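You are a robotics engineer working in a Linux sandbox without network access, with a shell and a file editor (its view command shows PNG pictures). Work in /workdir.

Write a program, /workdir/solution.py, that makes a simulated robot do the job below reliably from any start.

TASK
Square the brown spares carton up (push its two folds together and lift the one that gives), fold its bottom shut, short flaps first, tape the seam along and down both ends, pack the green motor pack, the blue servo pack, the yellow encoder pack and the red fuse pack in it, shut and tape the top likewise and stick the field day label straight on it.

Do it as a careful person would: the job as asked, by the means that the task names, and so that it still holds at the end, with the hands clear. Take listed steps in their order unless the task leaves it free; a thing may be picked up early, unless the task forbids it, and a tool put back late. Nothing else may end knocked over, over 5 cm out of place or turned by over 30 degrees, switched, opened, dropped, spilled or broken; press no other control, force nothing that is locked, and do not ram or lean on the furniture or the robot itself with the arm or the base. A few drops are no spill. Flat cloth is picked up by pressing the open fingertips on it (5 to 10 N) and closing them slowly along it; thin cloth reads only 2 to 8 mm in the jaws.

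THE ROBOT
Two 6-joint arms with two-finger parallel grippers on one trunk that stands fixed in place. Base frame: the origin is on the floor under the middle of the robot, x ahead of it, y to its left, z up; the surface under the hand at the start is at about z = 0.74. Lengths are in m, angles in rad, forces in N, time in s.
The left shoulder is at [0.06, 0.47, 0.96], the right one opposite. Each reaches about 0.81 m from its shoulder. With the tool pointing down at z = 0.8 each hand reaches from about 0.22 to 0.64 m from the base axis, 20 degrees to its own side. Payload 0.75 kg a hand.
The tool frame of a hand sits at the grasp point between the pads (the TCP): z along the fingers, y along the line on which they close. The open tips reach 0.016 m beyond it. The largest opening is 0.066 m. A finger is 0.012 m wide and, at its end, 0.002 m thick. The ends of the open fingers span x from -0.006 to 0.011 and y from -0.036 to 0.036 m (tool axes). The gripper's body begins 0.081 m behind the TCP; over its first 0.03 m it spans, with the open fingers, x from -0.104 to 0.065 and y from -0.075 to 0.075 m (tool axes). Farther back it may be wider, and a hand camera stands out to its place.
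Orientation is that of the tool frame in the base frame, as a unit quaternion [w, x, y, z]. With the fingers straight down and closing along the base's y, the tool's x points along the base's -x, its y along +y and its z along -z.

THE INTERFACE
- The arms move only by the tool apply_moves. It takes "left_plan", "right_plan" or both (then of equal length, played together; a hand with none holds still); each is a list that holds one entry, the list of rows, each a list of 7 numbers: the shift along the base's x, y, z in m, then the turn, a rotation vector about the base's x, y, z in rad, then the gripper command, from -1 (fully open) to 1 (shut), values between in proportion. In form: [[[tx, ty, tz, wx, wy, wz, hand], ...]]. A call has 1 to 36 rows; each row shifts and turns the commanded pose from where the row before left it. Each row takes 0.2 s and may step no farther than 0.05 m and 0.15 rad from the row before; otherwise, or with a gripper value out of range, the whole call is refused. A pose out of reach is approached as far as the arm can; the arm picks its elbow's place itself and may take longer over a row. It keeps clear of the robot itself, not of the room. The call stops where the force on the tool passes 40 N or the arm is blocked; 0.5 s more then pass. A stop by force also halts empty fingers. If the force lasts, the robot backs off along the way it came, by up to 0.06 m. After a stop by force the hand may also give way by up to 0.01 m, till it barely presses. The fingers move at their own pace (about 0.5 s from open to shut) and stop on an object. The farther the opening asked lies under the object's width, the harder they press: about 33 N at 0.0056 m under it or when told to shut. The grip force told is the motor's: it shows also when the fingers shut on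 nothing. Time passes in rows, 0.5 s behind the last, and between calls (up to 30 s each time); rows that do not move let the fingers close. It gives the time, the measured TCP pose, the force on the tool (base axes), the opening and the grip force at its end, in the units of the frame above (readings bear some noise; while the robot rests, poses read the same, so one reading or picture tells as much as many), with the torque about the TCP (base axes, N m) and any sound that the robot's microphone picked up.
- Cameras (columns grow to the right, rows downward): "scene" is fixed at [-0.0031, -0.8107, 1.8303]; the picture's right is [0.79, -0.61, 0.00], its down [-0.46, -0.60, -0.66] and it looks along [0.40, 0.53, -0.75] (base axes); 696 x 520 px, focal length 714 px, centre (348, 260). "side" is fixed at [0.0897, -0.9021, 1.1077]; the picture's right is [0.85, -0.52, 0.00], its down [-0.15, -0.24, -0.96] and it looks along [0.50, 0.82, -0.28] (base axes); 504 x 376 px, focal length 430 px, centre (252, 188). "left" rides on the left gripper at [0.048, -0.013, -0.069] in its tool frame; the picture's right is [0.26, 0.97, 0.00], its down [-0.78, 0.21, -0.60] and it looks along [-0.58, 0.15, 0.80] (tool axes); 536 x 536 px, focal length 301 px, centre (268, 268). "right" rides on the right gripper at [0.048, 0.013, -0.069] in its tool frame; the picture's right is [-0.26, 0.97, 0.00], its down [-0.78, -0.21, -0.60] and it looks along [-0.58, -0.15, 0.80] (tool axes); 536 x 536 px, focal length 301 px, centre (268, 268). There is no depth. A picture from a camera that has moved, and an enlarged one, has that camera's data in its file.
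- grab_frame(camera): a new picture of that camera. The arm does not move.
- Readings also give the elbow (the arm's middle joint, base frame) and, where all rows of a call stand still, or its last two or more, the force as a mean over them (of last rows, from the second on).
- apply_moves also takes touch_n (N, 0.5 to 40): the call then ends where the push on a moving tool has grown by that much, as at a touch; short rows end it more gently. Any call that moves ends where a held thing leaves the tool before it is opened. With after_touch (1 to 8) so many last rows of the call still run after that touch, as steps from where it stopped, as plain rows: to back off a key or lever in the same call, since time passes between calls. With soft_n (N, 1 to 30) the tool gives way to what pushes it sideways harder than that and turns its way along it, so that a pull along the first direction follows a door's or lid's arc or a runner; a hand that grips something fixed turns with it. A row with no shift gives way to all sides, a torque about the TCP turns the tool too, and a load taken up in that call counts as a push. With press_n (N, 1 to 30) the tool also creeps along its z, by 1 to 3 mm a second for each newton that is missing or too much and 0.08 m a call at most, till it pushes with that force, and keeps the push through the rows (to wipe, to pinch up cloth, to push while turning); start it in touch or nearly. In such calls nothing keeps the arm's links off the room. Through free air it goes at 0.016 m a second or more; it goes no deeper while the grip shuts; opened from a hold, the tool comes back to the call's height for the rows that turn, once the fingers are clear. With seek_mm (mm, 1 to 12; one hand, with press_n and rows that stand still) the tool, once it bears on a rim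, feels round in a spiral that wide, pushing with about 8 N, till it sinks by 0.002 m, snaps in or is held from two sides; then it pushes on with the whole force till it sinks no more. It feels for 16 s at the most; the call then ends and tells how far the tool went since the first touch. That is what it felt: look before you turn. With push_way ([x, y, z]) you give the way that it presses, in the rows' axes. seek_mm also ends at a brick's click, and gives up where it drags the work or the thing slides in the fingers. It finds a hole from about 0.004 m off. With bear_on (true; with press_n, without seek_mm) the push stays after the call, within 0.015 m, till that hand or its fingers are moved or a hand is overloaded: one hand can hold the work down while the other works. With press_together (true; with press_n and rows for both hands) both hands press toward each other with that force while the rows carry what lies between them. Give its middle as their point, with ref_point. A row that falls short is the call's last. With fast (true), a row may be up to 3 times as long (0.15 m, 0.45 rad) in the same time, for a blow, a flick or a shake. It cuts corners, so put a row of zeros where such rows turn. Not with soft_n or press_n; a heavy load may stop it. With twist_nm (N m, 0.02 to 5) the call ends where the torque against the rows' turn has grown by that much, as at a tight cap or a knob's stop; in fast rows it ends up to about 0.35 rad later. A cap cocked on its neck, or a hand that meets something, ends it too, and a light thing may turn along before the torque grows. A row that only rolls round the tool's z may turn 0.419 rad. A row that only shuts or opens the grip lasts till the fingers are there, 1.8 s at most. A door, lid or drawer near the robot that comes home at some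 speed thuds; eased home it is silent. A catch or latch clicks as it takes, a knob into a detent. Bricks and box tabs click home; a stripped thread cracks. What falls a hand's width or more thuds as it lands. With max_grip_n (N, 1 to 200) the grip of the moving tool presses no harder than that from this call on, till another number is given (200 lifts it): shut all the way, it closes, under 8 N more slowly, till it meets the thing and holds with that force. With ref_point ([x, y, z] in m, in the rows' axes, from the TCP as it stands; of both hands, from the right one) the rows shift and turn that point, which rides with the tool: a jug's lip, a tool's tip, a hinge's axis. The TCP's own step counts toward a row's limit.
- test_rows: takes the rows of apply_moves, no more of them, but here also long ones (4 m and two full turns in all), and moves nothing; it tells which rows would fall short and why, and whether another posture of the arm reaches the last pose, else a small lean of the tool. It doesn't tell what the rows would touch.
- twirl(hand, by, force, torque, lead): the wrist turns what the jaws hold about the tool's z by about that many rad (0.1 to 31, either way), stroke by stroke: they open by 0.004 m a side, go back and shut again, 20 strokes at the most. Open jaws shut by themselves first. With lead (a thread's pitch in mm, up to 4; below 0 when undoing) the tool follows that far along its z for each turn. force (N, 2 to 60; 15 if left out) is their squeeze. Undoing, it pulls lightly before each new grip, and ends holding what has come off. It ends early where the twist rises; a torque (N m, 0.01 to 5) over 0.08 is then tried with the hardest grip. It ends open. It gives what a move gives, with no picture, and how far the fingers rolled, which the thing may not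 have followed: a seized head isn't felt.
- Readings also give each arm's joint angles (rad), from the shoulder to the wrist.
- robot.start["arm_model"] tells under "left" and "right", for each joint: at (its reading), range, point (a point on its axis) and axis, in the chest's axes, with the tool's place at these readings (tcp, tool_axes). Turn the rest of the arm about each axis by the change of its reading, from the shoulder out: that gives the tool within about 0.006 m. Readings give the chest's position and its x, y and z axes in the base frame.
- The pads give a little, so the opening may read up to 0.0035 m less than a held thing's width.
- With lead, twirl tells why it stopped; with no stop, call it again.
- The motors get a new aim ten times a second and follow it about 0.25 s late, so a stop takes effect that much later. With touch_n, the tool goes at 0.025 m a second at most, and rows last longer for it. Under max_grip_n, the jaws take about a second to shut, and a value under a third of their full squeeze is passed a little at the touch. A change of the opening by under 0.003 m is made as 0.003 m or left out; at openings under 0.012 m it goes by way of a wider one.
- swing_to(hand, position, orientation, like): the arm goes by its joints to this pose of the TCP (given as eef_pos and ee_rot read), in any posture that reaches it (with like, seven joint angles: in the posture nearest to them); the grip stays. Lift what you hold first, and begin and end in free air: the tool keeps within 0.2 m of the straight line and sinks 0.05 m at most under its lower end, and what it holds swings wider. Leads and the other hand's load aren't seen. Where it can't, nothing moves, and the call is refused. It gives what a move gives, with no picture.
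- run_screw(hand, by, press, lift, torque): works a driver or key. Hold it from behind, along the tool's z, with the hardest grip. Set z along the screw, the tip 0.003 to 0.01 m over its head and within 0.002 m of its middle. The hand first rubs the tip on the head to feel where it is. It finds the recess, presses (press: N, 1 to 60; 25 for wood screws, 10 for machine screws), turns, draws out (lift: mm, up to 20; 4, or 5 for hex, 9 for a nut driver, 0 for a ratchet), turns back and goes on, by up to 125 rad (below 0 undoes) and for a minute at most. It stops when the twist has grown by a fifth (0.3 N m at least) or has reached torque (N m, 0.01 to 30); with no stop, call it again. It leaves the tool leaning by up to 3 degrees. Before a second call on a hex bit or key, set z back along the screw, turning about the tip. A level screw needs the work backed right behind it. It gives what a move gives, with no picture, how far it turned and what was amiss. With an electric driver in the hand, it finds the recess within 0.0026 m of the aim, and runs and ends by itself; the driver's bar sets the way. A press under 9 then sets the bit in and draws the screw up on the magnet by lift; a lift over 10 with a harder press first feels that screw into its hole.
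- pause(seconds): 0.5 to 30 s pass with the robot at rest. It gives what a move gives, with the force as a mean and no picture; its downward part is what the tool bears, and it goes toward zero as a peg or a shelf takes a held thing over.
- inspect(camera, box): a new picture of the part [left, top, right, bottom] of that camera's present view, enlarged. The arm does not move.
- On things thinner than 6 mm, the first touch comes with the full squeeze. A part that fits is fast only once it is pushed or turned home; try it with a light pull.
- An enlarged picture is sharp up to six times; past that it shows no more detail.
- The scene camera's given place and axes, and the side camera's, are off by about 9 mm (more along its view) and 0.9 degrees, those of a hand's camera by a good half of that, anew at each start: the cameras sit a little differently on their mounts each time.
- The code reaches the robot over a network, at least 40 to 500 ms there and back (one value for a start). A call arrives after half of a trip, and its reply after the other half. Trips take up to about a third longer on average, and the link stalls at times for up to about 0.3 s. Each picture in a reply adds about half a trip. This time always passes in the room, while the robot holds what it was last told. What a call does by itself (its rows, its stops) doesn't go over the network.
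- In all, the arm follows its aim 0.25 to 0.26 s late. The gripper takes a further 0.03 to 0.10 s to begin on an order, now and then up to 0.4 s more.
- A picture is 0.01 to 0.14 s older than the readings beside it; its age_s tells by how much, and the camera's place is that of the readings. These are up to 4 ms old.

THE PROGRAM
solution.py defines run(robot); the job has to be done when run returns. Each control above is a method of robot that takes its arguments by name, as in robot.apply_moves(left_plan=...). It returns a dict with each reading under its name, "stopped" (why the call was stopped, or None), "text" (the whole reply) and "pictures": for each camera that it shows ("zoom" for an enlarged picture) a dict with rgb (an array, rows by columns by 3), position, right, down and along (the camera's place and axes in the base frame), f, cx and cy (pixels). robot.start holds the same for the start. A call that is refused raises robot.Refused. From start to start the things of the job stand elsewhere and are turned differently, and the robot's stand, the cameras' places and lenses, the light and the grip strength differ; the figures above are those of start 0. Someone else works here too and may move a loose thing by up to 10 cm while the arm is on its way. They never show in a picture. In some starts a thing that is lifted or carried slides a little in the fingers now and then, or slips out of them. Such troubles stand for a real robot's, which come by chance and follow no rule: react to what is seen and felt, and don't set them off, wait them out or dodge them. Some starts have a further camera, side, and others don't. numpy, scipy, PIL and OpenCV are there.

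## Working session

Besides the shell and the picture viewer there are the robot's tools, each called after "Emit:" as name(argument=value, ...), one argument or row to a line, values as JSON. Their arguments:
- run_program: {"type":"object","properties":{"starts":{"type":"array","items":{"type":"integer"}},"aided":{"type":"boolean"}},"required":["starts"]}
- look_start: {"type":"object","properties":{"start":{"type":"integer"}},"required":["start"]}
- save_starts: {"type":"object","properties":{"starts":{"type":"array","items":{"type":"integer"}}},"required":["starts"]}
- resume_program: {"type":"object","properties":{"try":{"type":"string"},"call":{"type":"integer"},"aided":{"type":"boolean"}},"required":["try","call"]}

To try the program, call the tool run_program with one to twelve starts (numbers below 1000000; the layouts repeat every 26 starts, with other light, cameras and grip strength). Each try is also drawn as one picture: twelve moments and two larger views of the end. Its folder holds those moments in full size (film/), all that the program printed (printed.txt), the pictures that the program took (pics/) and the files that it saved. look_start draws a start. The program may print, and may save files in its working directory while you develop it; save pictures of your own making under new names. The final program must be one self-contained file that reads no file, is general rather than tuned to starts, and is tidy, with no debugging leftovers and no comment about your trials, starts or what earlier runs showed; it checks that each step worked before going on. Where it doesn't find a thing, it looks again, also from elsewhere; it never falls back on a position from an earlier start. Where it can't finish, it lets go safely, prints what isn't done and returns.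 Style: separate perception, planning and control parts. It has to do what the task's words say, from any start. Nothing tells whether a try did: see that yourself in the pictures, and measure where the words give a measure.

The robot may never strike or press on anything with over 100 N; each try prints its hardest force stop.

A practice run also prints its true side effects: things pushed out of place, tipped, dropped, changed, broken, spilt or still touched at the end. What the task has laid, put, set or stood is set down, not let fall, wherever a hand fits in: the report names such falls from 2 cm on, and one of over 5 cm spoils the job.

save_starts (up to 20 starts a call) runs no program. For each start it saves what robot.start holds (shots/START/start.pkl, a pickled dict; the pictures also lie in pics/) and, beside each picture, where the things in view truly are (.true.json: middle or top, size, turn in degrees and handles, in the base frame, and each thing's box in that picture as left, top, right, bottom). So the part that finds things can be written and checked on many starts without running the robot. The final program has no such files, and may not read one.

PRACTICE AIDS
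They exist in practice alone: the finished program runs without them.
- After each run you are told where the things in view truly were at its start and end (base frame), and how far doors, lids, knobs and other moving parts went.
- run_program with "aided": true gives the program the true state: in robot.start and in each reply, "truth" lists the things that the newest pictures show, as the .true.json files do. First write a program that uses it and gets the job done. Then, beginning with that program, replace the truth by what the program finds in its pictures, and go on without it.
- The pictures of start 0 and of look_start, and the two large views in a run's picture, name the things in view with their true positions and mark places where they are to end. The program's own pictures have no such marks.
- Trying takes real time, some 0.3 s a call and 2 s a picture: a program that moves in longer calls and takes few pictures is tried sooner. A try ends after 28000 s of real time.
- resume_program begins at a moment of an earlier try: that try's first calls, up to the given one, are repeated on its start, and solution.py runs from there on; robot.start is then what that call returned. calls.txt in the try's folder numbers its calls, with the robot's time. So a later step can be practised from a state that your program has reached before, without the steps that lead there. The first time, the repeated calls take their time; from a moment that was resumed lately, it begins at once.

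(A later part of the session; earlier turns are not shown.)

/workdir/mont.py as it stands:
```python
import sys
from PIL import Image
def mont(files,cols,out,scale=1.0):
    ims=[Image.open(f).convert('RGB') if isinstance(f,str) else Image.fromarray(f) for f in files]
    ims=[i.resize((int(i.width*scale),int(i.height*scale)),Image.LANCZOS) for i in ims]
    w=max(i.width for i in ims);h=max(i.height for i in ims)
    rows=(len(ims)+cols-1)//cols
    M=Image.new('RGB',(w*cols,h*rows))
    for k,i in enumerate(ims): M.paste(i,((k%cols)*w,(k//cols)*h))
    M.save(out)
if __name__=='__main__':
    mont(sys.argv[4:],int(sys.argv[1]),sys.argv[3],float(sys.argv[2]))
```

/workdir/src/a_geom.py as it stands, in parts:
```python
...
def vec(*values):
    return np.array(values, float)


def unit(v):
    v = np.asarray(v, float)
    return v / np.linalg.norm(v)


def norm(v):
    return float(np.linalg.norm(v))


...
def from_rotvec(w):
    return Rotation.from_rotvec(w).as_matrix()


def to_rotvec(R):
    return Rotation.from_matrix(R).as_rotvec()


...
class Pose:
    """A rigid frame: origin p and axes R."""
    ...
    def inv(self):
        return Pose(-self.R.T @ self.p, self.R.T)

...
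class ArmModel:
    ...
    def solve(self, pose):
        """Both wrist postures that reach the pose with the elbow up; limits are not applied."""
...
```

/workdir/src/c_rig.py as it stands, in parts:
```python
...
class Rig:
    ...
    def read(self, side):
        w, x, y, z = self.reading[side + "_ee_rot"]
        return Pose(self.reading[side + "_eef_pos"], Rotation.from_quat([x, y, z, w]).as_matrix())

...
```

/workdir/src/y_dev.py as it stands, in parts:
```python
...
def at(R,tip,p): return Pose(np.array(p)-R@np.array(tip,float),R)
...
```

```bash
cd /workdir; cat src/a_geom.py src/c_rig.py
```

```text
import math

import cv2
import numpy as np
from scipy.optimize import least_squares
from scipy.spatial.transform import Rotation

# ======================================================================
# Geometry
# ======================================================================

X, Y, Z = np.eye(3)
SIDES = ("left", "right")
rad = math.radians


def vec(*values):
    return np.array(values, float)


def unit(v):
    v = np.asarray(v, float)
    return v / np.linalg.norm(v)


def norm(v):
    return float(np.linalg.norm(v))


def turn(axis, angle):
    return Rotation.from_rotvec(unit(axis) * angle).as_matrix()


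def from_rotvec(w):
    return Rotation.from_rotvec(w).as_matrix()


def to_rotvec(R):
    return Rotation.from_matrix(R).as_rotvec()


def wrap(angle, period=2 * math.pi):
    return (angle + period / 2) % period - period / 2


def heading(angle):
    return vec(math.cos(angle), math.sin(angle), 0.0)


def bearing(v):
    return math.atan2(v[1], v[0])


def axes_zy(z, y):
    """The rotation with this z axis whose y axis lies nearest to y."""
    z = unit(z)
    y = unit(np.asarray(y, float) - z * np.dot(y, z))
    return np.column_stack([np.cross(y, z), y, z])


def axes_zx(z, x):
    """The rotation with this z axis whose x axis lies nearest to x."""
    return axes_zy(z, np.cross(z, x))


class Pose:
    """A rigid frame: origin p and axes R."""

    def __init__(self, p=(0, 0, 0), R=None):
        self.p = np.array(p, float)
        self.R = np.eye(3) if R is None else np.array(R, float)

    def __mul__(self, other):
        return Pose(self.p + self.R @ other.p, self.R @ other.R)

    def __call__(self, points):
        return np.asarray(points, float) @ self.R.T + self.p

    def inv(self):
        return Pose(-self.R.T @ self.p, self.R.T)

    def shifted(self, d):
        return Pose(self.p + d, self.R)

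    def turned(self, R, about=None):
        about = self.p if about is None else about
        return Pose(about + R @ (self.p - about), R @ self.R)

    def toward(self, other, s):
        w = to_rotvec(other.R @ self.R.T)
        return Pose(self.p + s * (other.p - self.p), from_rotvec(s * w) @ self.R)

    def gap(self, other):
        return norm(other.p - self.p), norm(to_rotvec(other.R @ self.R.T))

    @property
    def yaw(self):
        return bearing(self.R[:, 0])


def flat_pose(x, y, z, yaw):
    return Pose((x, y, z), turn(Z, yaw))


JOINT_STIFFNESS = vec(75, 76, 108, 44, 42, 10)  # N m/rad, from the shoulder to the wrist


class ArmModel:
    """Kinematics of one arm, from the joint axes that the robot reports."""

    def __init__(self, model, chest):
        used = [i for i, a in enumerate(model["axis"]) if norm(a) > 0.5]
        self.used = used
        self.at = np.array(model["at"])[used]
        self.limits = np.array(model["range"])[used]
        self.points = np.array(model["point"])[used] + chest
        self.axes = np.array([unit(model["axis"][i]) for i in used])
        axes = np.array(model["tool_axes"]).T
        self.tool = Pose(np.array(model["tcp"]) + chest, axes_zy(axes[:, 2], axes[:, 1]))
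        self.shoulder = self.points[1]
        self.upper = norm(self.points[2] - self.points[1])
        self.fore = norm(self.points[4] - self.points[2])
        self.hand = norm(self.tool.p - self.points[4])
        self.zero = self.chain(np.zeros(6))
        rise = self.zero[1][2] - self.shoulder
        self.crook = math.atan2(rise[0], rise[2])

    def chain(self, q):
        """The tool's pose, a point on each joint's axis, and the axes."""
        move, points, axes = Pose(), [], []
        for point, axis, change in zip(self.points, self.axes, q - self.at):
            points.append(move(point))
            axes.append(move.R @ axis)
            R = from_rotvec(axis * change)
            move = move * Pose(point - R @ point, R)
        return move * self.tool, np.array(points), np.array(axes)

    def solve(self, pose):
        """Both wrist postures that reach the pose with the elbow up; limits are not applied."""
        d = pose.p - self.hand * pose.R[:, 2] - self.shoulder
        reach = norm(d)
        if not 0.1 < reach < self.upper + self.fore - 1e-4:
            return []
        lift = math.acos((self.upper ** 2 + reach ** 2 - self.fore ** 2) / (2 * self.upper * reach))
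        drop = math.acos((self.fore ** 2 + reach ** 2 - self.upper ** 2) / (2 * self.fore * reach))
        slope, swing = math.asin(d[2] / reach), bearing(d)
        q2 = math.pi / 2 - self.crook - slope - lift
        q3 = math.pi / 2 - (slope - drop) - q2
        tool0, _, axes0 = self.zero
        rest = (turn(Z, swing) @ turn(Y, q2 + q3)).T @ pose.R @ tool0.R.T
        bend = math.acos(min(1.0, max(-1.0, rest[2, 2])))
        first, last = math.atan2(rest[1, 2], rest[0, 2]), math.atan2(rest[2, 1], -rest[2, 0])
        s1, s4, s6 = np.sign(axes0[[0, 3, 5], 2])
        return [vec(s1 * swing, q2, q3, s4 * wrap(first + flip), sign * bend, s6 * wrap(last + flip))
                for flip, sign in ((0.0, 1), (math.pi, -1))]

    def room(self, q):
        """How far (rad) the nearest joint is from its limit."""
        return float(min((q - self.limits[:, 0]).min(), (self.limits[:, 1] - q).min()))

    def follow(self, poses, q):
        """Joint angles along a run of near poses, starting from q; None where one is out of reach."""
        track = []
        for pose in poses:
            options = [q + wrap(s - q) for s in self.solve(pose)]
            if not options:
                return None
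            q = min(options, key=lambda s: np.abs(s - q).max())
            track.append(q)
        return np.array(track)

    def leaning(self, pose, q, force, point=None):
        """The pose to command so that the soft arm, held at `pose`, pushes with `force` at `point`."""
        q = self.follow([pose], q)
        if q is None:
            return pose
        _, points, axes = self.chain(q[0])
        point = pose.p if point is None else point
        give = np.cross(point - points, force)
        return self.chain(q[0] + (give * axes).sum(1) / JOINT_STIFFNESS)[0]


# ======================================================================
# Control: moving the arms
# ======================================================================

MAX_GAP = 0.066
ROW_TIME = 0.2


class Trouble(Exception):
    """A step could not be done or did not pass its check."""


class Rig:
    """The robot's interface, with the commanded poses kept track of."""

    def __init__(self, robot):
        self.robot = robot
        self.reading = robot.start
        chest = np.array(robot.start["chest position"], float)
        self.model = {s: ArmModel(robot.start["arm_model"][s], chest) for s in SIDES}
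        self.aim = {s: self.read(s) for s in SIDES}
        self.jaws = {s: -1.0 for s in SIDES}

    def read(self, side):
        w, x, y, z = self.reading[side + "_ee_rot"]
        return Pose(self.reading[side + "_eef_pos"], Rotation.from_quat([x, y, z, w]).as_matrix())

    def joints(self, side):
        return np.array(self.reading[side + "_joint angles"], float)[self.model[side].used]

    def force(self, side):
        return np.array(self.reading[side + "_ft_force"], float)

    def gap(self, side):
        return float(self.reading[side + "_finger_gap"])

    def note(self, reply):
        if "left_eef_pos" in reply:
            self.reading = reply
        return reply

    def play(self, tracks, **options):
        """Send each hand's poses, one a row. Returns why the robot stopped, or None."""
        count = len(next(iter(tracks.values())))
        for side, poses in tracks.items():
            track = self.model[side].follow(poses, self.joints(side))
            if track is None or min(self.model[side].room(q) for q in track) < 0:
                raise Trouble("a move of the %s arm is out of reach" % side)
        for first in range(0, count, 36):
            plans = {}
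            for side, poses in tracks.items():
                rows, last = [], self.aim[side]
                for pose in poses[first:first + 36]:
                    step = list(pose.p - last.p) + list(to_rotvec(pose.R @ last.R.T))
                    rows.append([float(v) for v in step] + [self.jaws[side]])
                    last = pose
                plans[side + "_plan"] = [rows]
                self.aim[side] = last
            reply = self.note(self.robot.apply_moves(**plans, **options))
            if reply["stopped"]:
                for side in tracks:
                    self.aim[side] = self.read(side)
                return reply["stopped"]
        return None

    def sample(self, paths, speed, spin):
        """Rows through each hand's waypoints; the hands reach their n-th waypoints together."""
        paths = {s: [self.aim[s]] + (p if isinstance(p, list) else [p]) for s, p in paths.items()}
        legs = max(len(p) for p in paths.values()) - 1
        paths = {s: p + [p[-1]] * (legs + 1 - len(p)) for s, p in paths.items()}
        cost = [max(max(d / speed, a / spin) for d, a in (p[i].gap(p[i + 1]) for p in paths.values())) / ROW_TIME
                for i in range(legs)]
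        tracks = {s: [] for s in paths}
        for i in range(legs):
            rows = max(1, math.ceil(cost[i] - 1e-6))
            for s, p in paths.items():
                tracks[s] += [p[i].toward(p[i + 1], k / rows) for k in range(1, rows + 1)]
        return tracks

    def go(self, paths, speed=0.15, spin=0.7, **options):
        return self.play(self.sample(paths, speed, spin), **options)

    def leaning(self, side, pose, force, point=None):
        return self.model[side].leaning(pose, self.joints(side), np.asarray(force, float), point)

    def set_jaws(self, gaps, **options):
        for side, gap in gaps.items():
            self.jaws[side] = float(np.clip(1 - 2 * gap / MAX_GAP, -1, 1))
        return self.play({s: [self.aim[s]] for s in gaps}, **options)

    def settle(self, goals, tolerance=0.002, tries=3):
        """Bring the measured poses onto the goals, by aiming beyond them as far as the arms trail."""
        for _ in range(tries):
            misses = {s: self.read(s).gap(g) for s, g in goals.items()}
            if all(d < tolerance and a < rad(1.0) for d, a in misses.values()):
                return
            paths = {}
            for s, goal in goals.items():
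                now, aim = self.read(s), self.aim[s]
                paths[s] = Pose(aim.p + goal.p - now.p, goal.R @ now.R.T @ aim.R)
            self.go(paths)

    def posture(self, side, pose):
        """The joint angles for a pose that are nearest the present ones and clear of the limits."""
        model, now = self.model[side], self.joints(side)
        options = [q for q in model.solve(pose) if model.room(q) > 0.02]
        if not options:
            raise Trouble("a pose of the %s arm is out of reach" % side)
        return min(options, key=lambda q: np.abs(q - now).max() + 3 * (q[4] * now[4] < 0))

    def swing(self, goals, speed=0.25, spin=0.65):
        """Go to the poses along straight lines in joint space."""
        ends = {s: (self.model[s].follow([self.aim[s]], self.joints(s))[0], self.posture(s, g))
                for s, g in goals.items()}
        rows = 1
        for s, (a, b) in ends.items():
            probe = [self.model[s].chain(a + (b - a) * k / 12)[0] for k in range(13)]
            for u, v in zip(probe, probe[1:]):
                d, angle = u.gap(v)
                rows = max(rows, math.ceil(12 * max(d / speed, angle / spin) / ROW_TIME * 1.05))
        return self.play({s: [self.model[s].chain(a + (b - a) * k / rows)[0] for k in range(1, rows)] + [goals[s]]
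                          for s, (a, b) in ends.items()})
```

```bash
cd /workdir; cat src/y_dev.py; cat dry.py; cat sm.sh; cat ba1.py
```

```text
# ---------------------------------------------------------------- development helpers
import pickle, json
np.set_printoptions(precision=4, suppress=True, linewidth=170)


class Tap:
    """Wraps the robot; logs every call and keeps the newest truth."""
    def __init__(self, robot):
        self._r = robot; self.start = robot.start; self.Refused = robot.Refused
        self.truth = {}; self.n = 0; self.k = 0; self.rig = None; self.last = robot.start; self.log = open('log.txt', 'w'); self.recs = []
        self._take(robot.start)
    def _take(self, r):
        self.fresh = set()
        for t in r.get('truth') or []:
            k = t['name'].replace('brown spares ', ''); self.truth[k] = t; self.fresh.add(k)
        if 'left_eef_pos' in r: self.last = r
    def __getattr__(self, name):
        f = getattr(self._r, name)
        def call(**k):
            r = f(**k); self.n += 1; self._take(r)
            o = {a: b for a, b in k.items() if not a.endswith('_plan')}
            n = [(a[0], len(b[0])) for a, b in k.items() if a.endswith('_plan')]
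            s = '%d %s %s %s t=%s stop=%s' % (self.n, name, n, o, self.last.get('time_s'), r.get('stopped'))
            if 'left_eef_pos' in r:
                for h in SIDES:
                    s += ' | %s p%s f%s m%s g%s/%s' % (h[0], r[h + '_eef_pos'], r[h + '_ft_force'], r[h + '_moment'], r[h + '_finger_gap'], r[h + '_finger_force'])
                extra = [l for l in r['text'].split('\n') if not l.startswith(('left', 'right', 'time_s', 'chest', 'truth'))]
                if extra: s += ' || ' + '; '.join(extra)[:300]
            self.log.write(s + '\n'); self.log.flush()
            pics = {c: {a: (b.tolist() if hasattr(b, 'tolist') else b) for a, b in p.items() if a != 'rgb'} for c, p in (r.get('pictures') or {}).items()}
            with open('recs.jsonl', 'a') as fo:
                fo.write(json.dumps({'n': self.n, 'call': name, 'opts': str(o), 'pics': pics, 'truth': r.get('truth'), 'stop': r.get('stopped'),
                                     'aim': {h: [self.rig.aim[h].p.tolist(), self.rig.aim[h].R.tolist(), self.rig.jaws[h]] for h in SIDES} if self.rig else None,
                                     'read': {a: b for a, b in self.last.items() if a.startswith(('left_', 'right_', 'time_s'))}}) + '\n')
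            return r
        return call


def show(rig, tag='', sides=SIDES):
    s = tag
    for h in sides:
        m = rig.read(h); a = rig.aim[h]
        s += ' |%s p%s e%s r%s f%s g%.1f' % (h[0], m.p.round(3), ((m.p - a.p) * 1000).round(0), np.degrees(to_rotvec(m.R @ a.R.T)).round(0), rig.force(h).round(0), rig.gap(h) * 1000)
    print(s)


def cstate(tap, tag=''):
    T = tap.truth; s = tag
    if 'carton' in T and 'carton' in tap.fresh:
        c = T['carton']; s += ' body %s y%s t%s' % (c['centre'], c['yaw'], c['tilt'])
    if 'carton inside' in T: s += ' in %s y%s' % (T['carton inside']['top'], T['carton inside']['yaw'])
    for k in sorted(T):
        if 'now' in T[k] and k in tap.fresh:
            s += ' %s=%d' % (''.join(w[0] for w in k.split()[1:3]), T[k]['now'])
    print(s)


def snap(tap, name, cam='scene', centre=None, size=0.5):
    """Saves a picture, enlarged about a point if one is given."""
    if centre is None:
        p = tap.grab_frame(camera=cam)['pictures'][cam]
    else:
        c = tap.cams[cam]; d = np.array(centre) - c['position']; z = d @ c['along']
        u, v = c['cx'] + c['f'] * (d @ c['right']) / z, c['cy'] + c['f'] * (d @ c['down']) / z
        W, H = 2 * c['cx'], 2 * c['cy']; w = min(W, c['f'] * size / z) / 2; h = w * H / W
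        u = min(max(u, w), W - w); v = min(max(v, h), H - h)
        p = tap.inspect(camera=cam, box=[int(u - w), int(v - h), int(u + w), int(v + h)])['pictures']['zoom']
    im = np.ascontiguousarray(p['rgb'][..., ::-1]); im = (255 * (im / 255.) ** 0.75).astype(np.uint8)
    cv2.putText(im, name, (5, 20), 0, 0.7, (0, 255, 255), 2)
    tap.k += 1
    cv2.imwrite('s_%03d_%s.png' % (tap.k, name), im)
    return p


def begin(robot, frm=None):
    """frm = 'RUN:CALL' when resuming."""
    import glob
    recs = []
    if frm:
        d, n = frm.split(':'); d = glob.glob('/workdir/runs/%s*' % d)[0]; n = int(n)
        first = pickle.load(open(d + '/first.pkl', 'rb')) if glob.glob(d + '/first.pkl') else pickle.load(open('/workdir/shots/%d/start.pkl' % int(d.split('start')[1]), 'rb'))
        recs = [r for r in map(json.loads, open(d + '/recs.jsonl')) if r['n'] <= n]
        for k, v in list(recs[-1]['read'].items()) + list(first.items()): robot.start.setdefault(k, v)
    else:
        first = robot.start
    pickle.dump(first, open('first.pkl', 'wb'))
    with open('recs.jsonl', 'w') as fo:
        for r in recs: fo.write(json.dumps(r) + '\n')
    tap = Tap(robot); rig = tap.rig = Rig(tap); tap.cams = first['pictures']; tap.first = first
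    if frm:
        tap.n = n; now = tap.truth; tap.truth = {}; tap._take({'truth': first.get('truth')})
        for r in recs: tap._take(r)
        tap.truth.update(now)
        r = [r for r in recs if r['call'] in ('apply_moves', 'swing_to')][-1]
        if r.get('aim'):
            for h in SIDES:
                if not r['stop'] and r['call'] == 'apply_moves': rig.aim[h] = Pose(*r['aim'][h][:2])
                rig.jaws[h] = r['aim'][h][2]
    return tap, rig


def at(R,tip,p): return Pose(np.array(p)-R@np.array(tip,float),R)
def body(tap):
    T=tap.truth['carton inside']; y=rad(T['yaw']); R=turn(Z,y)
    return Pose(vec(T['top'][0],T['top'][1],0.74)+R@vec(0,0.045,0),R)
TIP=vec(0.0025,0,0.016)
def down(yaw): return axes_zy(-Z,heading(yaw))
def dev_move_pack(tap,rig,name,to,yaw,side='left'):
    t=tap.truth[name]; c=np.array(t['centre'])
    y=rad(90)+wrap(rad(t['yaw']),math.pi); R=down(y)
    d=c-rig.model[side].shoulder; d[2]=0; lean=np.eye(3)
    if norm(d)>0.57: lean=turn(np.cross(d,Z),math.asin((norm(d)-0.56)/0.2)); R=lean@R
    rig.set_jaws({side:0.066})
    rig.go({side:[Pose(rig.aim[side].p*vec(1,1,0)+Z*max(0.88,rig.aim[side].p[2]),rig.aim[side].R),Pose((c[0],c[1],0.86),R)]})
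    g={side:Pose((c[0],c[1],0.805),R)}; rig.go(g); rig.settle(g)
    rig.go({side:rig.aim[side].shifted(-Z*0.04)},speed=0.06)
    rig.set_jaws({side:0}); show(rig,name,[side])
    a=rig.aim[side]; b=Pose((to[0],to[1],a.p[2]),turn(Z,rad(yaw)+rad(90)-y)@R)
    rig.go({side:[a.shifted(Z*0.07),b.shifted(Z*0.07),b.shifted(Z*0.01)]}); rig.go({side:b.shifted(-Z*0.004)},speed=0.05)
    rig.set_jaws({side:0.066}); rig.go({side:b.shifted(Z*0.1)})


CAM_P = {'left': vec(0.048, -0.013, -0.069), 'right': vec(0.048, 0.013, -0.069)}
CAM_A = {'left': unit(vec(-0.58, 0.15, 0.80)), 'right': unit(vec(-0.58, -0.15, 0.80))}
def hsnap(tap, name, side, centre, size):
    """Hand camera, enlarged about a point."""
    c = tap.grab_frame(camera=side)['pictures'][side]; tap.cams = dict(tap.cams); tap.cams[side] = c
    return snap(tap, name, side, centre, size)


def dev_look(rig, side, eye, target, floor=0.80):
    """The reachable tool pose that puts the camera at eye looking at target, with the hand highest."""
    a = unit(np.array(target) - eye); A = axes_zx(vec(-0.25, CAM_A[side][1] * 0.3, 0.97), X); best = None; now = rig.joints(side); m = rig.model[side]
    for k in range(36):
        R = turn(a, rad(10 * k)) @ axes_zx(a, vec(1, 0.1, 0.01)) @ A.T; P = Pose(eye - R @ CAM_P[side], R)
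        low = P(np.array([[0, .036, .016], [0, -.036, .016], [-.104, 0, -.1], [0, .075, -.08], [0, -.075, -.08], [-.104, 0, -.15], [0, 0, -.22]]))[:, 2].min()
        for q in m.solve(P):
            if m.room(q) > 0.1 and q[4] > 0.1 and low > floor:
                c = np.abs(q - now).max()
                if best is None or c < best[0]: best = c, P
    return best[1]


def tr(tap, name, key='centre'):
    return np.array(tap.truth['carton ' + name][key], float)
def box(tap, look=True):
    """Squared carton from truth: origin mid walls, x left wall->right wall, y bottom->top flaps, z front->back."""
    if look: tap.grab_frame(camera='side')
    return None
def flaps(tap, end):
    return ' '.join('%s=%s%s' % (w[0], tap.truth['carton %s %s flap' % (w, end)]['now'], '' if 'carton %s %s flap' % (w, end) in tap.fresh else '?') for w in ('left', 'right', 'front', 'back') if 'carton %s %s flap' % (w, end) in tap.truth)
"""dry.py START|RUNDIR:CALL : runs solution.py against a kinematics-only stand-in."""
import sys,os,pickle,json,glob,runpy,io,contextlib,traceback
import numpy as np
from scipy.spatial.transform import Rotation
G=runpy.run_path('/workdir/solution.py')
class Fake:
    class Refused(Exception): pass
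    def __init__(s,arg):
        if ':' in arg:
            d,n=arg.split(':'); d=glob.glob('/workdir/runs/%s*'%d)[0]; st=int(d.split('start')[1].split('_')[0])%26
            s.start=pickle.load(open('/workdir/shots/%d/start.pkl'%st,'rb')); T={}
            for l in open(d+'/recs.jsonl'):
                r=json.loads(l)
                if r['n']>int(n): break
                s.start.update(r['read'])
                for t in r['truth'] or []: T[t['name']]=t
        else:
            st=int(arg); s.start=pickle.load(open('/workdir/shots/%d/start.pkl'%st,'rb')); T={}
            for f in glob.glob('/workdir/shots/%d/pics/*.true.json'%st):
                for t in json.load(open(f))['things']: T[t['name']]=t
        s.start['truth']=list(T.values()); s.start['dry']=True; s.r=dict(s.start)
        s.m={h:G['ArmModel'](s.start['arm_model'][h],np.array(s.start['chest position'])) for h in ('left','right')}
    def _set(s,h,P,q):
        x,y,z,w=Rotation.from_matrix(P.R).as_quat(); s.r[h+'_eef_pos']=list(P.p); s.r[h+'_ee_rot']=[w,x,y,z]
        s.r[h+'_joint angles']=list(np.insert(q,2,0))
    def apply_moves(s,**k):
        s.r=dict(s.r)
        for h in s.m:
            if h+'_plan' not in k: continue
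            w,x,y,z=s.r[h+'_ee_rot']; P=G['Pose'](s.r[h+'_eef_pos'],Rotation.from_quat([x,y,z,w]).as_matrix())
            q=np.delete(s.r[h+'_joint angles'],2)
            for row in k[h+'_plan'][0]:
                assert np.linalg.norm(row[:3])<=0.05 and np.linalg.norm(row[3:6])<=0.15,row
                P=G['Pose'](P.p+row[:3],G['from_rotvec'](row[3:6])@P.R); q2=s.m[h].follow([P],q)[0]
                if np.abs(q2-q).max()>0.5: print('!! jump',h,q.round(2),q2.round(2),file=sys.stderr)
                q=q2; s.r[h+'_finger_gap']=(1-row[6])*0.033
            s._set(h,P,q)
        s.r['time_s']+=0.5+0.2*len(next(v for a,v in k.items() if a.endswith('_plan'))[0])
        return s.r
    def swing_to(s,hand,position,orientation,like=None):
        s.r=dict(s.r); w,x,y,z=orientation; s._set(hand,G['Pose'](position,Rotation.from_quat([x,y,z,w]).as_matrix()),np.delete(like,2)); return s.r
    def pause(s,**k): return s.r
    def grab_frame(s,camera): return {'pictures':{camera:s.start['pictures'][camera]},'stopped':None}
    def inspect(s,camera,box): return {'pictures':{'zoom':s.start['pictures'][camera]},'stopped':None}
os.makedirs('/tmp/dry',exist_ok=True); os.chdir('/tmp/dry')
f=Fake(sys.argv[1]); buf=io.StringIO()
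try:
    with contextlib.redirect_stdout(buf if len(sys.argv)<3 else sys.stdout): G['run'](f)
    print('dry ok, t=%.0f'%f.r['time_s'])
except Exception:
    print(buf.getvalue()[-400:]); print(''.join(l for l in traceback.format_exc().splitlines(True) if not l.strip().startswith(('~','^')))[-1200:])
#!/bin/bash
# sm.sh cols scale [glob] : montage of the newest run's snapshots
cd /workdir; rm -f v/a.png; D=${4:-$(ls -d runs/* | sort -V | tail -1)}; python3 mont.py $1 $2 v/a.png $(eval ls $D/s_${3:-*}.png); echo $D
import pickle,json,glob,sys,itertools
exec(open('src/a_geom.py').read())
d=glob.glob('runs/%s*'%sys.argv[1])[0]; first=pickle.load(open(d+'/first.pkl','rb'))
recs=[json.loads(l) for l in open(d+'/recs.jsonl')]
views=[]; files={s:sorted(glob.glob(d+'/pics/*_%s.png'%s)) for s in SIDES}; cnt={s:1 for s in SIDES}
prev={s:np.array(first[s+'_joint angles']) for s in SIDES}; cur=dict(prev)
for r in recs:
    if r['call']=='apply_moves':
        prev=cur; cur={s:np.array(r['read'][s+'_joint angles']) for s in SIDES}
    if r['call']=='grab_frame':
        s=list(r['pics'])[0]; c=r['pics'][s]
        views.append(dict(side=s,cam=c,file=files[s][cnt[s]],q=cur[s],dq=cur[s]-prev[s],read=r['read'])); cnt[s]+=1
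for s in ('scene','side'):
    c=first['pictures'][s]; views.append(dict(side=s,cam={k:(v.tolist() if hasattr(v,'tolist') else v) for k,v in c.items() if k!='rgb'},file=d+'/pics/000_%s.png'%s))
masks={}
for s in SIDES:
    st=np.array([cv2.imread(v['file'],0) for v in views if v['side']==s]); m=(np.percentile(st,85,axis=0)<75).astype(np.uint8)
    masks[s]=255*(1-cv2.dilate(cv2.morphologyEx(m,cv2.MORPH_OPEN,np.ones((5,5))),np.ones((17,17))))
sift=cv2.SIFT_create(contrastThreshold=0.012); cl=cv2.createCLAHE(2.0,(6,6))
for v in views:
    im=cl.apply(cv2.imread(v['file'],0)); k,e=sift.detectAndCompute(im,masks.get(v['side']))
    e=np.sqrt(e/e.sum(1,keepdims=True)); v['uv']=np.array([p.pt for p in k])+0.5-0.25; v['des']=e
    c=v['cam']; v['P']=Pose(c['position'],axes_zx(c['along'],c['right'])); v['n']=np.c_[(v['uv']-[c['cx'],c['cy']])/c['f'],np.ones(len(k))]
bf=cv2.BFMatcher(); pairs={}
for i,j in itertools.combinations(range(len(views)),2):
    a,b=views[i],views[j]
    m=[x[0] for x in bf.knnMatch(a['des'],b['des'],k=2) if x[0].distance<0.75*x[1].distance]
    if len(m)<12: continue
    ia=np.array([x.queryIdx for x in m]); ib=np.array([x.trainIdx for x in m])
    ra=a['n'][ia]@a['P'].R.T; rb=b['n'][ib]@b['P'].R.T; ra/=np.linalg.norm(ra,axis=1)[:,None]; rb/=np.linalg.norm(rb,axis=1)[:,None]
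    t=unit(b['P'].p-a['P'].p); ok=np.abs(np.cross(ra,rb)@t)<0.15
    if ok.sum()<12: continue
    ia,ib=ia[ok],ib[ok]
    E,inl=cv2.findEssentialMat(a['n'][ia,:2],b['n'][ib,:2],np.eye(3),cv2.RANSAC,0.999,1.0/300)
    if inl is None or inl.sum()<12: continue
    inl=inl.ravel()>0; pairs[i,j]=(ia[inl],ib[inl])
for v in views: del v['des']; v['P']=(v['P'].p,v['P'].R)
pickle.dump((views,pairs),open('/tmp/ba_%s.pkl'%sys.argv[1],'wb'))
print(len(views),len(pairs),[sum(len(p[0]) for k,p in pairs.items() if i in k) for i in range(len(views))])
```

```bash
cd /workdir; cat > ba2.py <<'E'
import pickle,sys,glob
exec(open('src/a_geom.py').read())
from scipy.sparse import lil_matrix
np.set_printoptions(precision=2,suppress=True,linewidth=170)
views,pairs=pickle.load(open('/tmp/ba_%s.pkl'%sys.argv[1],'rb'))
V=len(views); print(V,len(pairs))
# tracks
par={}
def find(a):
    while par.setdefault(a,a)!=a: par[a]=par[par[a]]; a=par[a]
    return a
for (i,j),(ia,ib) in pairs.items():
    for a,b in zip(ia,ib): par[find((i,a))]=find((j,b))
tr={}
for k in list(par): tr.setdefault(find(k),[]).append(k)
tr=[t for t in tr.values() if len({v for v,_ in t})==len(t) and len(t)>=3]
print('tracks',len(tr),[sum(any(v==i for v,_ in t) for t in tr) for i in range(V)])
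P0=[Pose(*v['P']) for v in views]
def tri(t,P):
    A=np.zeros((3,3));b=np.zeros(3)
    for v,k in t:
        d=unit(P[v].R@views[v]['n'][k]); M=np.eye(3)-np.outer(d,d); A+=M;b+=M@P[v].p
    return np.linalg.solve(A+1e-9*np.eye(3),b)
pts=np.array([tri(t,P0) for t in tr]); ok=np.array([all((P0[v].inv()(p))[2]>0.08 for v,_ in t) and norm(p-vec(.5,0,.8))<1.2 for t,p in zip(tr,pts)])
tr=[t for t,o in zip(tr,ok) if o]; pts=pts[ok]
P=list(P0)
def lm(P,pts,tr,scale,it=25):
    vi=np.array([v for t in tr for v,_ in t]); pi=np.array([i for i,t in enumerate(tr) for _ in t]); ob=np.array([views[v]['n'][k][:2] for t in tr for v,k in t])
    f=np.array([v['cam']['f'] for v in views])[vi]; lam=1e-3
    def res(P,pts):
        R=np.array([p.R for p in P])[vi]; c=np.array([p.p for p in P])[vi]; d=pts[pi]-c; x=np.einsum('nji,nj->ni',R,d)
        return (x[:,:2]/x[:,2:]-ob)*f[:,None],x,R,d
    def prior(P): return np.array([np.r_[(a.p-b.p)/0.01,to_rotvec(a.R@b.R.T)/0.06] for a,b in zip(P,P0)])*0.3
    def cost(P,pts): return (scale**2*np.log1p((res(P,pts)[0]**2).sum(1)/scale**2)).sum()+(prior(P)**2).sum()
    c0=cost(P,pts)
    for _ in range(it):
        r,x,R,d=res(P,pts); w=1/(1+(r**2).sum(1)/scale**2)
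        J=np.zeros((len(r),2,3)); J[:,0,0]=J[:,1,1]=1/x[:,2]; J[:,:,2]=-x[:,:2]/x[:,2:]**2; J*=f[:,None,None]
        Jp=np.einsum('nij,nkj->nik',J,R); Jc=np.concatenate([-Jp,np.cross(Jp,d[:,None,:])],2)
        U=np.zeros((V,6,6));np.add.at(U,vi,np.einsum('n,nij,nik->njk',w,Jc,Jc)); gu=np.zeros((V,6));np.add.at(gu,vi,np.einsum('n,nij,ni->nj',w,Jc,r))
        s=np.r_[[30]*3,[5]*3]; U+=np.diag(s**2); gu+=prior(P)*s
        W=np.zeros((len(pts),V,6,3));np.add.at(W,(pi,vi),np.einsum('n,nij,nik->njk',w,Jc,Jp)); W=W.reshape(len(pts),6*V,3)
        Q=np.zeros((len(pts),3,3));np.add.at(Q,pi,np.einsum('n,nij,nik->njk',w,Jp,Jp)); gq=np.zeros((len(pts),3));np.add.at(gq,pi,np.einsum('n,nij,ni->nj',w,Jp,r))
        for _ in range(8):
            Qi=np.linalg.inv(Q+lam*Q*np.eye(3)+1e-3*np.eye(3)); S=np.zeros((6*V,6*V))
            for v in range(V): S[6*v:6*v+6,6*v:6*v+6]=U[v]+lam*1e-3*U[v]*np.eye(6)
            WQ=W@Qi; S-=np.einsum('pij,pkj->ik',WQ,W,optimize=True); g=gu.ravel()-np.einsum('pij,pj->i',WQ,gq)
            dc=-np.linalg.solve(S,g); dp=-np.einsum('pij,pj->pi',Qi,gq+np.einsum('pij,i->pj',W,dc)); dc=dc.reshape(V,6)
            P2=[Pose(p.p+e[:3],from_rotvec(e[3:])@p.R) for p,e in zip(P,dc)]; c1=cost(P2,pts+dp)
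            if c1<c0: P,pts,c0=P2,pts+dp,c1; lam/=5; break
            lam*=6
    r=res(P,pts)[0]; e=np.linalg.norm(r,axis=1); print('scale',scale,'median px',np.median(e).round(2),'p90',np.percentile(e,90).round(2))
    return P,pts,e,vi,pi
for sc in (8,2,0.7): P,pts,e,vi,pi=lm(P,pts,tr,sc)
for i,v in enumerate(views):
    print(i,v['side'],(e[vi==i]<1).sum(),((P[i].p-P0[i].p)*1000).round(0),np.degrees(to_rotvec(P[i].R@P0[i].R.T)).round(1),'cam',np.degrees(to_rotvec(P0[i].R.T@P[i].R)).round(1),np.delete(v['q'],2).round(1) if 'q' in v else '')
good=np.ones(len(pts),bool); np.logical_and.at(good,pi,e<1.5)
pickle.dump((views,[(p.p,p.R) for p in P],pts[good],[t for t,g in zip(tr,good) if g],[(e[vi==i]<1).sum() for i in range(V)]),open('/tmp/ba2_%s.pkl'%sys.argv[1],'wb'))
print(np.histogram(pts[good][:,2],np.arange(0.72,0.80,0.004))[0])
E
python3 ba2.py 014_start25; python3 ba2.py 014_start4
```

```text
54 567
tracks 1739 [121, 123, 253, 85, 169, 104, 269, 120, 213, 37, 107, 201, 96, 120, 320, 87, 119, 133, 233, 128, 132, 131, 290, 89, 15, 78, 217, 122, 240, 105, 155, 195, 91, 111, 188, 100, 128, 86, 287, 126, 112, 103, 66, 138, 204, 145, 145, 22, 347, 286, 205, 137, 271, 94]
scale 8 median px 0.41 p90 1.39
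scale 2 median px 0.33 p90 1.19
scale 0.7 median px 0.28 p90 1.28
0 left 105 [9. 7. 2.] [-5.2  3.1  4.4] cam [-1.3  5.3 -5.1] [ 0.9  0.1  1.8 -0.3  0.6 -1.9]
1 right 106 [-5.  3.  1.] [ 2.5 -0.4 -2. ] cam [-0.9  1.1  2.9] [ 0.6 -0.1  2.1  0.4  0.9  0.2]
2 left 211 [4. 5. 5.] [-1.2  3.5  4.4] cam [-0.8 -0.3 -5.7] [ 0.4  0.2  1.8  1.1  1.4 -0.1]
3 right 70 [-8. -1. -6.] [ 2.3  0.4 -1.4] cam [-0.3 -0.3  2.7] [ 0.6 -0.3  2.3 -0.6  0.7  0.1]
4 left 132 [ 3.  5. -4.] [-3.8  0.2  5.2] cam [-3.5  2.9 -4.6] [ 0.2  0.3  1.4  0.1  1.3 -1.4]
5 right 80 [-6.  3. -1.] [ 2.2 -1.5 -1.8] cam [-1.   0.5  3. ] [0.2 0.  1.9 0.4 0.6 0.5]
6 left 230 [4. 0. 2.] [-2.7  2.2  4.7] cam [-1.3  0.2 -5.7] [-0.6  0.   2.4  1.1  1.4 -0.4]
7 right 102 [-1. -4. -4.] [ 2.6 -1.1 -1.4] cam [-3.  -1.   0.3] [ 0.3 -0.2  2.   0.2  1.4 -1.3]
8 left 163 [-1.  4. -2.] [-2.5  1.8  4.2] cam [-2.5 -0.  -4.5] [-0.3  0.5  1.3  0.9  1.8 -0.6]
9 right 34 [ 4. -5.  2.] [ 2.2 -1.4 -1.5] cam [-0.3 -2.9  0.8] [ 0.2 -0.5  2.6 -0.2  0.6 -2.1]
10 left 89 [-1. -4. -0.] [-3.7  0.5  5.1] cam [-0.3  0.5 -6.3] [ 0.2 -0.4  2.1  0.2  1.3 -0. ]
11 right 179 [-1. -7. -4.] [ 2.5  0.2 -0.8] cam [-2.1 -0.7  1.4] [ 0.7  0.   1.8 -0.2  1.1 -1. ]
12 left 74 [7. 6. 7.] [-4.5  3.2  4.8] cam [ 1.1  2.5 -6.8] [0.2 0.2 2.  1.8 0.6 0.6]
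13 right 103 [ 2. -3.  7.] [ 0.8 -1.4 -3.4] cam [0.4 1.8 3.3] [-0.2  0.   2.3  1.4  0.8  0.4]
14 left 282 [-3.  2.  2.] [-3.   2.2  5. ] cam [ 0.6  0.6 -6.2] [0.8 0.1 1.6 0.1 1.4 0.3]
15 right 77 [-5.  1.  1.] [ 2.3 -0.4 -2.2] cam [-1.3  0.8  2.8] [0.5 0.2 1.9 0.4 0.9 0. ]
16 left 113 [ 1. -9.  3.] [-3.6  0.4  5.7] cam [ 2.8  2.5 -5.5] [ 0.4 -0.2  2.1  0.   1.2  1.2]
17 right 109 [ 5. -8.  8.] [ 1.7 -1.3 -3. ] cam [ 3.  -0.4  2.2] [ 0.3 -0.2  2.2  1.1  0.5  2. ]
18 left 197 [-0.  0. -0.] [-4.   2.6  5.4] cam [-1.1  2.1 -6.8] [ 0.5 -0.3  2.3  0.5  0.8 -0.2]
19 right 113 [-8.  1.  1.] [ 2.9 -0.6 -1.3] cam [-0.2  1.8  2.6] [0.4 0.3 1.5 0.2 1.3 0.3]
20 left 122 [ 2. -9.  3.] [-3.6  0.4  5.5] cam [ 2.4  1.8 -5.9] [ 0.2 -0.4  2.2  0.1  1.2  0.9]
21 right 104 [ 2. -9. -2.] [ 2.3  0.1 -1.3] cam [-1.4 -1.8  1.4] [ 0.7  0.2  1.8 -0.2  0.8 -1.2]
22 left 254 [ 8.  9. -0.] [-5.   3.6  3.8] cam [-0.9  3.1 -6.5] [ 1.2 -0.   2.3 -1.6  0.7 -0.7]
23 right 70 [ 2. -8.  2.] [ 1.8  0.9 -1.2] cam [-0.7 -1.1  2. ] [ 0.7  0.2  2.  -1.4  0.5 -1.2]
24 left 15 [-3.  5.  2.] [-6.9  0.2  3. ] cam [ 0.1  5.7 -4.9] [ 0.9  0.4  1.6 -1.1  0.9 -2.3]
25 right 63 [ 1. -6. -3.] [ 2.4 -0.5 -1.6] cam [-2.5 -1.4  0.4] [ 0.5 -0.   1.8  0.4  1.2 -1.3]
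26 left 198 [-1.  1. -2.] [-3.2  0.2  6. ] cam [-2.3  1.7 -6.2] [ 0.2  0.2  1.8  0.2  1.1 -0.7]
27 right 102 [-7. -4. -2.] [ 2.7 -0.2 -1. ] cam [-1.4  1.1  2.3] [ 0.5  0.3  1.4  0.1  1.2 -0.2]
28 left 204 [ 2.  2. -1.] [-2.3  2.   5.5] cam [-3.1  1.3 -5.3] [-0.1  0.2  1.9  0.8  1.3 -0.9]
29 right 93 [-6. -4. -3.] [ 1.7 -2.3 -2.5] cam [-3.7  0.3 -0.7] [-0.2  0.4  1.6  0.8  1.7 -1.2]
30 left 124 [-1.  1. -4.] [-4.7  1.2  5.2] cam [-2.   2.2 -6.5] [ 0.2 -0.   1.8  0.4  0.9 -0.5]
31 right 156 [ 1. -6. -0.] [ 1.7 -2.3 -1.6] cam [-0.8 -3.2 -0.4] [-0.1 -0.6  2.4  0.4  0.9 -2.1]
32 left 86 [ 2. -7.  3.] [-3.3 -0.4  5.2] cam [ 2.9  1.5 -5.2] [0.1 0.3 1.4 0.1 1.5 1. ]
33 right 94 [-1. -6. -3.] [ 2.3  0.2 -1.7] cam [-2.2 -0.6  1.8] [ 0.8  0.1  2.   0.1  1.  -0.8]
34 left 166 [-3.  1.  3.] [-3.   1.4  5.5] cam [ 0.9  0.8 -6.3] [ 0.8  0.2  1.6 -0.   1.3  0.4]
35 right 82 [-8.  7. -2.] [ 2.6 -0.8 -1.2] cam [-0.1  0.9  2.8] [ 0.3 -0.3  2.1 -0.1  1.1  0.3]
36 left 113 [ 4. -5.  5.] [-4.1  0.9  5.6] cam [ 1.1  1.8 -6.7] [-0.1 -0.3  2.3  0.7  0.9  0.5]
37 right 70 [ 8. -6. 10.] [ 1.4 -1.  -3.3] cam [2.5 0.2 2.7] [0.4 0.2 2.  1.1 0.5 1.7]
38 left 249 [-2.  3. -1.] [-3.3  0.8  4.9] cam [-0.8  0.2 -5.9] [ 0.5  0.4  1.2  0.1  1.6 -0.1]
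39 right 98 [ 1. -1.  3.] [ 0.9  0.4 -3. ] cam [-1.6  0.8  2.7] [ 0.6 -0.3  2.4  2.   0.4 -0.1]
40 left 93 [ 5.  4. -3.] [-6.  -0.2  4.5] cam [-2.2  5.  -5.1] [ 0.3 -0.6  2.4 -0.2  0.8 -1.8]
41 right 88 [-7.  2.  3.] [ 2.4 -2.4 -1.6] cam [-0.9  3.   2. ] [-0.2  0.2  1.6  0.5  1.6  0.1]
42 left 46 [ 7.  7. -1.] [-3.4  2.6  5.8] cam [-2.6  4.1 -5.4] [ 0.9  0.1  1.9  0.1  0.8 -1.3]
43 right 123 [-8.  0. -2.] [ 2.7 -1.  -1. ] cam [-1.7  1.3  2.1] [ 0.2 -0.   1.8  0.1  1.4 -0.3]
44 left 158 [5. 5. 6.] [-1.1  3.6  4.4] cam [-0.5 -0.4 -5.7] [ 0.3  0.4  1.8  1.2  1.4 -0.1]
45 right 119 [-1. -3.  8.] [ 1.3 -1.5 -3.3] cam [-0.4  2.6  2.8] [-0.1  0.2  2.   1.3  1.1  0.2]
46 left 121 [ 6.  4. -5.] [-4.4  1.6  4.7] cam [-3.3  3.3 -4.7] [ 0.8 -0.3  2.  -0.2  1.3 -1.4]
47 right 19 [-4. 10.  1.] [ 3.1 -1.  -0.8] cam [3.  0.6 1.5] [ 0.4 -0.   1.7  0.   1.4  1.6]
48 left 305 [-1.  4. -3.] [-4.2  0.6  5.3] cam [-2.1  1.9 -6.2] [ 0.5  0.1  1.7 -0.1  1.1 -0.6]
49 right 248 [-6.  1. -0.] [ 2.4 -1.3 -1.9] cam [-2.2  1.3  2.1] [ 0.2 -0.1  2.   0.6  1.2 -0.3]
50 left 158 [3. 5. 2.] [-1.7  3.4  4.8] cam [-1.7  0.4 -5.8] [ 0.6  0.1  1.7  0.9  1.3 -0.3]
51 right 114 [ 1. -8. -3.] [ 2.4 -0.5 -1.5] cam [-2.2 -1.8  0.8] [ 0.6  0.2  1.7  0.1  1.  -1.4]
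52 scene 220 [ -6.   7. -24.] [-0.1 -1.  -0.1] cam [ 0.3  0.8 -0.6] 
53 side 78 [ 8. 10. -9.] [-1.2 -0.7  0. ] cam [-0.5  0.4 -1.2] 
[  0   1   2   6  21  36  41  91 170  30  53  46  36  40  83  32  26  11  10  14]
54 446
tracks 1370 [63, 138, 48, 204, 71, 151, 127, 46, 91, 149, 40, 299, 99, 176, 78, 141, 57, 258, 144, 32, 38, 95, 56, 98, 59, 132, 253, 134, 37, 118, 42, 329, 127, 148, 42, 53, 78, 173, 22, 187, 144, 190, 143, 89, 44, 206, 59, 99, 43, 327, 49, 8, 2, 133]
scale 8 median px 0.42 p90 1.43
scale 2 median px 0.36 p90 1.19
scale 0.7 median px 0.29 p90 1.32
0 left 41 [ 1. -3.  3.] [-1.1 -0.1  0.9] cam [ 0.1  1.  -1. ] [ 0.7 -0.4  2.6 -1.1  0.5 -1.3]
1 right 116 [ 1.  2. -2.] [-2.5 -0.3  1. ] cam [-1.8  1.1 -1.7] [-0.2 -0.1  2.   0.9  1.   1. ]
2 left 40 [0. 0. 2.] [-0.8  0.3  1. ] cam [ 0.3  0.3 -1.2] [ 0.5 -0.1  2.6 -2.   0.6  0.1]
3 right 178 [-2.  9. -1.] [-0.9 -1.4  1.8] cam [-1.2  1.6 -1.4] [0.5 0.4 1.3 0.1 1.3 1. ]
4 left 52 [ 0. -4. -1.] [0.2 0.4 1.7] cam [ 0.5  1.3 -1.1] [ 0.5 -0.4  2.1 -0.   1.3  0.1]
5 right 138 [-2. -5. -2.] [-0.6 -2.1  1.6] cam [-0.2 -0.1 -2.7] [ 0.6  0.4  1.4  0.4  1.3 -0.5]
6 left 111 [5. 1. 2.] [ 0.8 -0.3  1.6] cam [ 0.7  1.4 -0.9] [ 0.3  0.2  1.6  0.   1.4 -1.3]
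7 right 41 [ 1. -3. -2.] [-1.  -1.8  1.2] cam [-1.3  0.2 -2. ] [0.5 0.1 2.  1.3 1.2 0.5]
8 left 69 [ 2.  3. -0.] [0.1 1.6 1.4] cam [ 0.3  1.9 -0.8] [ 0.2 -0.1  2.3  1.   0.6 -0.6]
9 right 128 [-6. 12.  4.] [-0.  -1.4  2.9] cam [ 1.1  2.6 -1.5] [ 0.8  0.4  1.6 -0.3  0.7  2.1]
10 left 33 [4. 2. 2.] [0.8 0.7 1.5] cam [ 0.5  1.5 -1. ] [ 0.1  0.2  1.6  0.2  1.4 -0.4]
11 right 263 [-5.  9.  2.] [-0.4 -1.5  2.4] cam [-0.3  2.4 -1.5] [ 0.7  0.   1.9 -0.1  0.9  1.4]
12 left 77 [5. 2. 2.] [0.4 0.3 2.1] cam [ 1.   1.5 -1. ] [ 0.2  0.   1.8  0.5  0.9 -1.8]
13 right 148 [-4.  7.  4.] [-1.2 -1.7  2.1] cam [ 0.3  2.4 -1.7] [ 0.5 -0.5  2.3 -0.   0.6  1.6]
14 left 60 [ 4. -2. -1.] [-0.1 -0.4  1.4] cam [ 0.5  1.1 -0.9] [ 0.6  0.3  1.4 -0.3  1.2 -1.3]
15 right 115 [-4.  4.  3.] [-1.3 -1.7  1.7] cam [-0.5  1.9 -1.9] [ 0.5 -0.6  2.4  0.3  0.7  1. ]
16 left 49 [3. 0. 0.] [0.2 1.7 1.3] cam [ 0.2  1.5 -1.5] [0.5 0.1 1.9 0.9 1.  0.4]
17 right 235 [-4.  1. -3.] [-1.7 -1.   1.6] cam [-0.5 -0.2 -2.5] [ 0.2  0.3  1.3  0.2  1.4 -0.2]
18 left 127 [ 3.  2. -2.] [0.5 0.9 1.8] cam [ 0.6  1.7 -1.1] [ 0.4  0.3  1.7  0.4  0.8 -0.7]
19 right 26 [ 6. -7.  6.] [-1.8 -1.4  1.9] cam [ 1.9  0.9 -2.2] [ 0.2 -0.4  2.2 -0.   1.2 -2.1]
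20 left 33 [ 3. -2.  2.] [-0.2  1.3  1.6] cam [ 0.6  1.1 -1.6] [ 0.3 -0.1  2.   0.7  1.3  1.2]
21 right 77 [-5. -5. -4.] [-1.6 -1.6  1.6] cam [ 0.2 -0.  -2.8] [ 0.3  0.3  1.7  0.6  1.1 -0.6]
22 left 47 [-0. -3. -4.] [-1.5  1.1  0.3] cam [ 1.   1.4 -0.8] [ 0.8  0.3  1.5 -0.6  0.7  2.1]
23 right 78 [-4. -0. -3.] [-2.4  1.   2.1] cam [-2.3  0.3 -2.4] [-0.3 -0.1  2.7  1.9  0.9  0.4]
24 left 47 [ 1. -3. -1.] [-0.9  1.1  1.3] cam [ 0.8  1.2 -1.2] [ 0.6 -0.   1.8 -0.   0.9  1.1]
25 right 116 [-7.  1.  1.] [-2.1 -0.   2.7] cam [-1.4  0.  -3.1] [ 0.6 -0.1  2.6  2.8  0.5 -0.1]
26 left 230 [ 3. -2. -1.] [0.5 1.1 1.4] cam [ 0.9  1.  -1.2] [ 0.8  0.4  1.1  0.1  1.5 -0. ]
27 right 115 [-5. -2. -1.] [-2.3 -0.6  2. ] cam [-1.3 -0.2 -2.8] [ 0.3 -0.1  2.5  1.9  0.8  0.1]
28 left 28 [2. 1. 5.] [-0.6  0.8  1.4] cam [ 0.1  0.8 -1.5] [-0.4 -0.4  2.3  0.8  1.2  0.8]
29 right 102 [-2. -6. -5.] [-0.9 -1.9  0.7] cam [-0.  -0.5 -2.1] [ 0.5  0.7  0.7  0.4  1.6 -0.7]
30 left 31 [-0. -2. -2.] [-0.7  1.1  1.3] cam [ 0.   1.3 -1.2] [0.4 0.1 2.  0.5 0.4 0.7]
31 right 291 [-5.  5. -1.] [-1.  -1.5  1.9] cam [-1.1  1.6 -1.8] [ 0.5 -0.1  1.8  0.   1.   0.7]
32 left 111 [ 1.  3. -3.] [0.6 2.  0.5] cam [-0.4  2.  -0.9] [ 0.2  0.1  2.3  1.7  1.1 -0.7]
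33 right 131 [-3. -2. -1.] [-0.7 -1.8  1.4] cam [-0.4 -0.6 -2.3] [ 0.6  0.6  0.8  0.   1.7 -0.6]
34 left 27 [2. 6. 5.] [-0.6  2.   0.5] cam [ 1.8  1.  -0.7] [ 0.6  0.3  1.5 -0.1  0.8  0.7]
35 right 46 [-1. -2. -1.] [-2.4  0.   1.9] cam [-2.   0.8 -2.2] [-0.1 -0.4  2.7  1.5  0.8  0.7]
36 left 60 [ 0. -4.  3.] [-0.5 -0.   1.1] cam [ 0.3  0.5 -1.1] [ 1.1 -0.3  2.3 -0.9  1.1 -0.7]
37 right 153 [-4. -1. -0.] [-0.6 -1.7  1.6] cam [-1.  -0.  -2.2] [ 0.7  0.4  1.2  0.1  1.5 -0.2]
38 left 18 [-1. -2. -1.] [-0.2  0.4  1.6] cam [ 0.4  1.  -1.3] [ 0.5 -0.3  2.1 -0.   1.4  0.5]
39 right 167 [-2. -3. -0.] [-0.5 -1.8  1.4] cam [-0.5 -0.5 -2.3] [ 0.7  0.6  0.9 -0.   1.6 -0.7]
40 left 117 [5. 1. 4.] [ 0.9 -0.1  1.6] cam [ 0.7  1.4 -0.9] [ 0.1 -0.3  2.   0.1  1.5 -1.4]
41 right 148 [-6. -3. -2.] [-0.6 -1.9  2.5] cam [-1.3  0.8 -2.8] [ 0.8  0.   1.9 -0.4  0.7 -0.5]
42 left 113 [ 4.  2. -1.] [0.8 1.5 1.2] cam [ 0.3  1.6 -1.4] [ 0.3  0.3  1.6  0.8  1.3 -0.2]
43 right 79 [ 1. -3. -3.] [-1.5 -1.1  1.3] cam [-0.7 -1.1 -1.8] [ 0.1  0.2  1.8  0.9  1.7 -0. ]
44 left 37 [ 4. -1. -3.] [ 0.2 -0.2  1.6] cam [ 0.6  1.1 -1. ] [ 0.7  0.6  1.1 -0.1  1.2 -1.3]
45 right 186 [-5.  1. -3.] [-2.4  1.3  2.2] cam [-2.2  0.7 -2.6] [ 0.1 -0.4  2.7  2.9  0.5  0.2]
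46 left 47 [ 3. -6.  3.] [-0.6 -0.5  1.1] cam [ 0.4  1.  -0.9] [ 0.9 -0.3  2.  -0.4  1.2 -1.8]
47 right 81 [-4. -0. -1.] [-2.2 -0.9  1.8] cam [-1.4  0.9 -2.5] [0.6 0.2 2.1 2.  0.4 0.5]
48 left 35 [-1. -5. -5.] [-1.2  0.4 -0.2] cam [-0.3  1.1 -0.5] [ 1.1  0.4  1.8 -1.6  1.  -1.5]
49 right 292 [-4.  6. -0.] [-0.7 -1.5  2.1] cam [-1.1  1.7 -1.9] [0.5 0.2 1.7 0.1 1.  0.8]
50 left 33 [5. 3. 5.] [ 0.6 -0.   2. ] cam [ 1.   1.5 -1.1] [ 0.2 -0.4  2.4  0.3  1.  -1.8]
51 right 7 [4. 1. 2.] [ 0.2 -1.6  2.3] cam [ 1.   2.4 -1.1] [ 0.3 -0.3  2.  -0.   1.2  1.9]
52 scene 1 [ 1. -2.  0.] [ 0.6 -1.3 -0.1] cam [ 0.3  1.1 -0.9] 
53 side 107 [ 9. -3.  1.] [ 1.2  1.2 -0.2] cam [-1.5  0.4 -0.7] 
[ 5  9 23 31 55 58 29 15 14 19 11 53 27 40  9 15  3  3  3 14]
```

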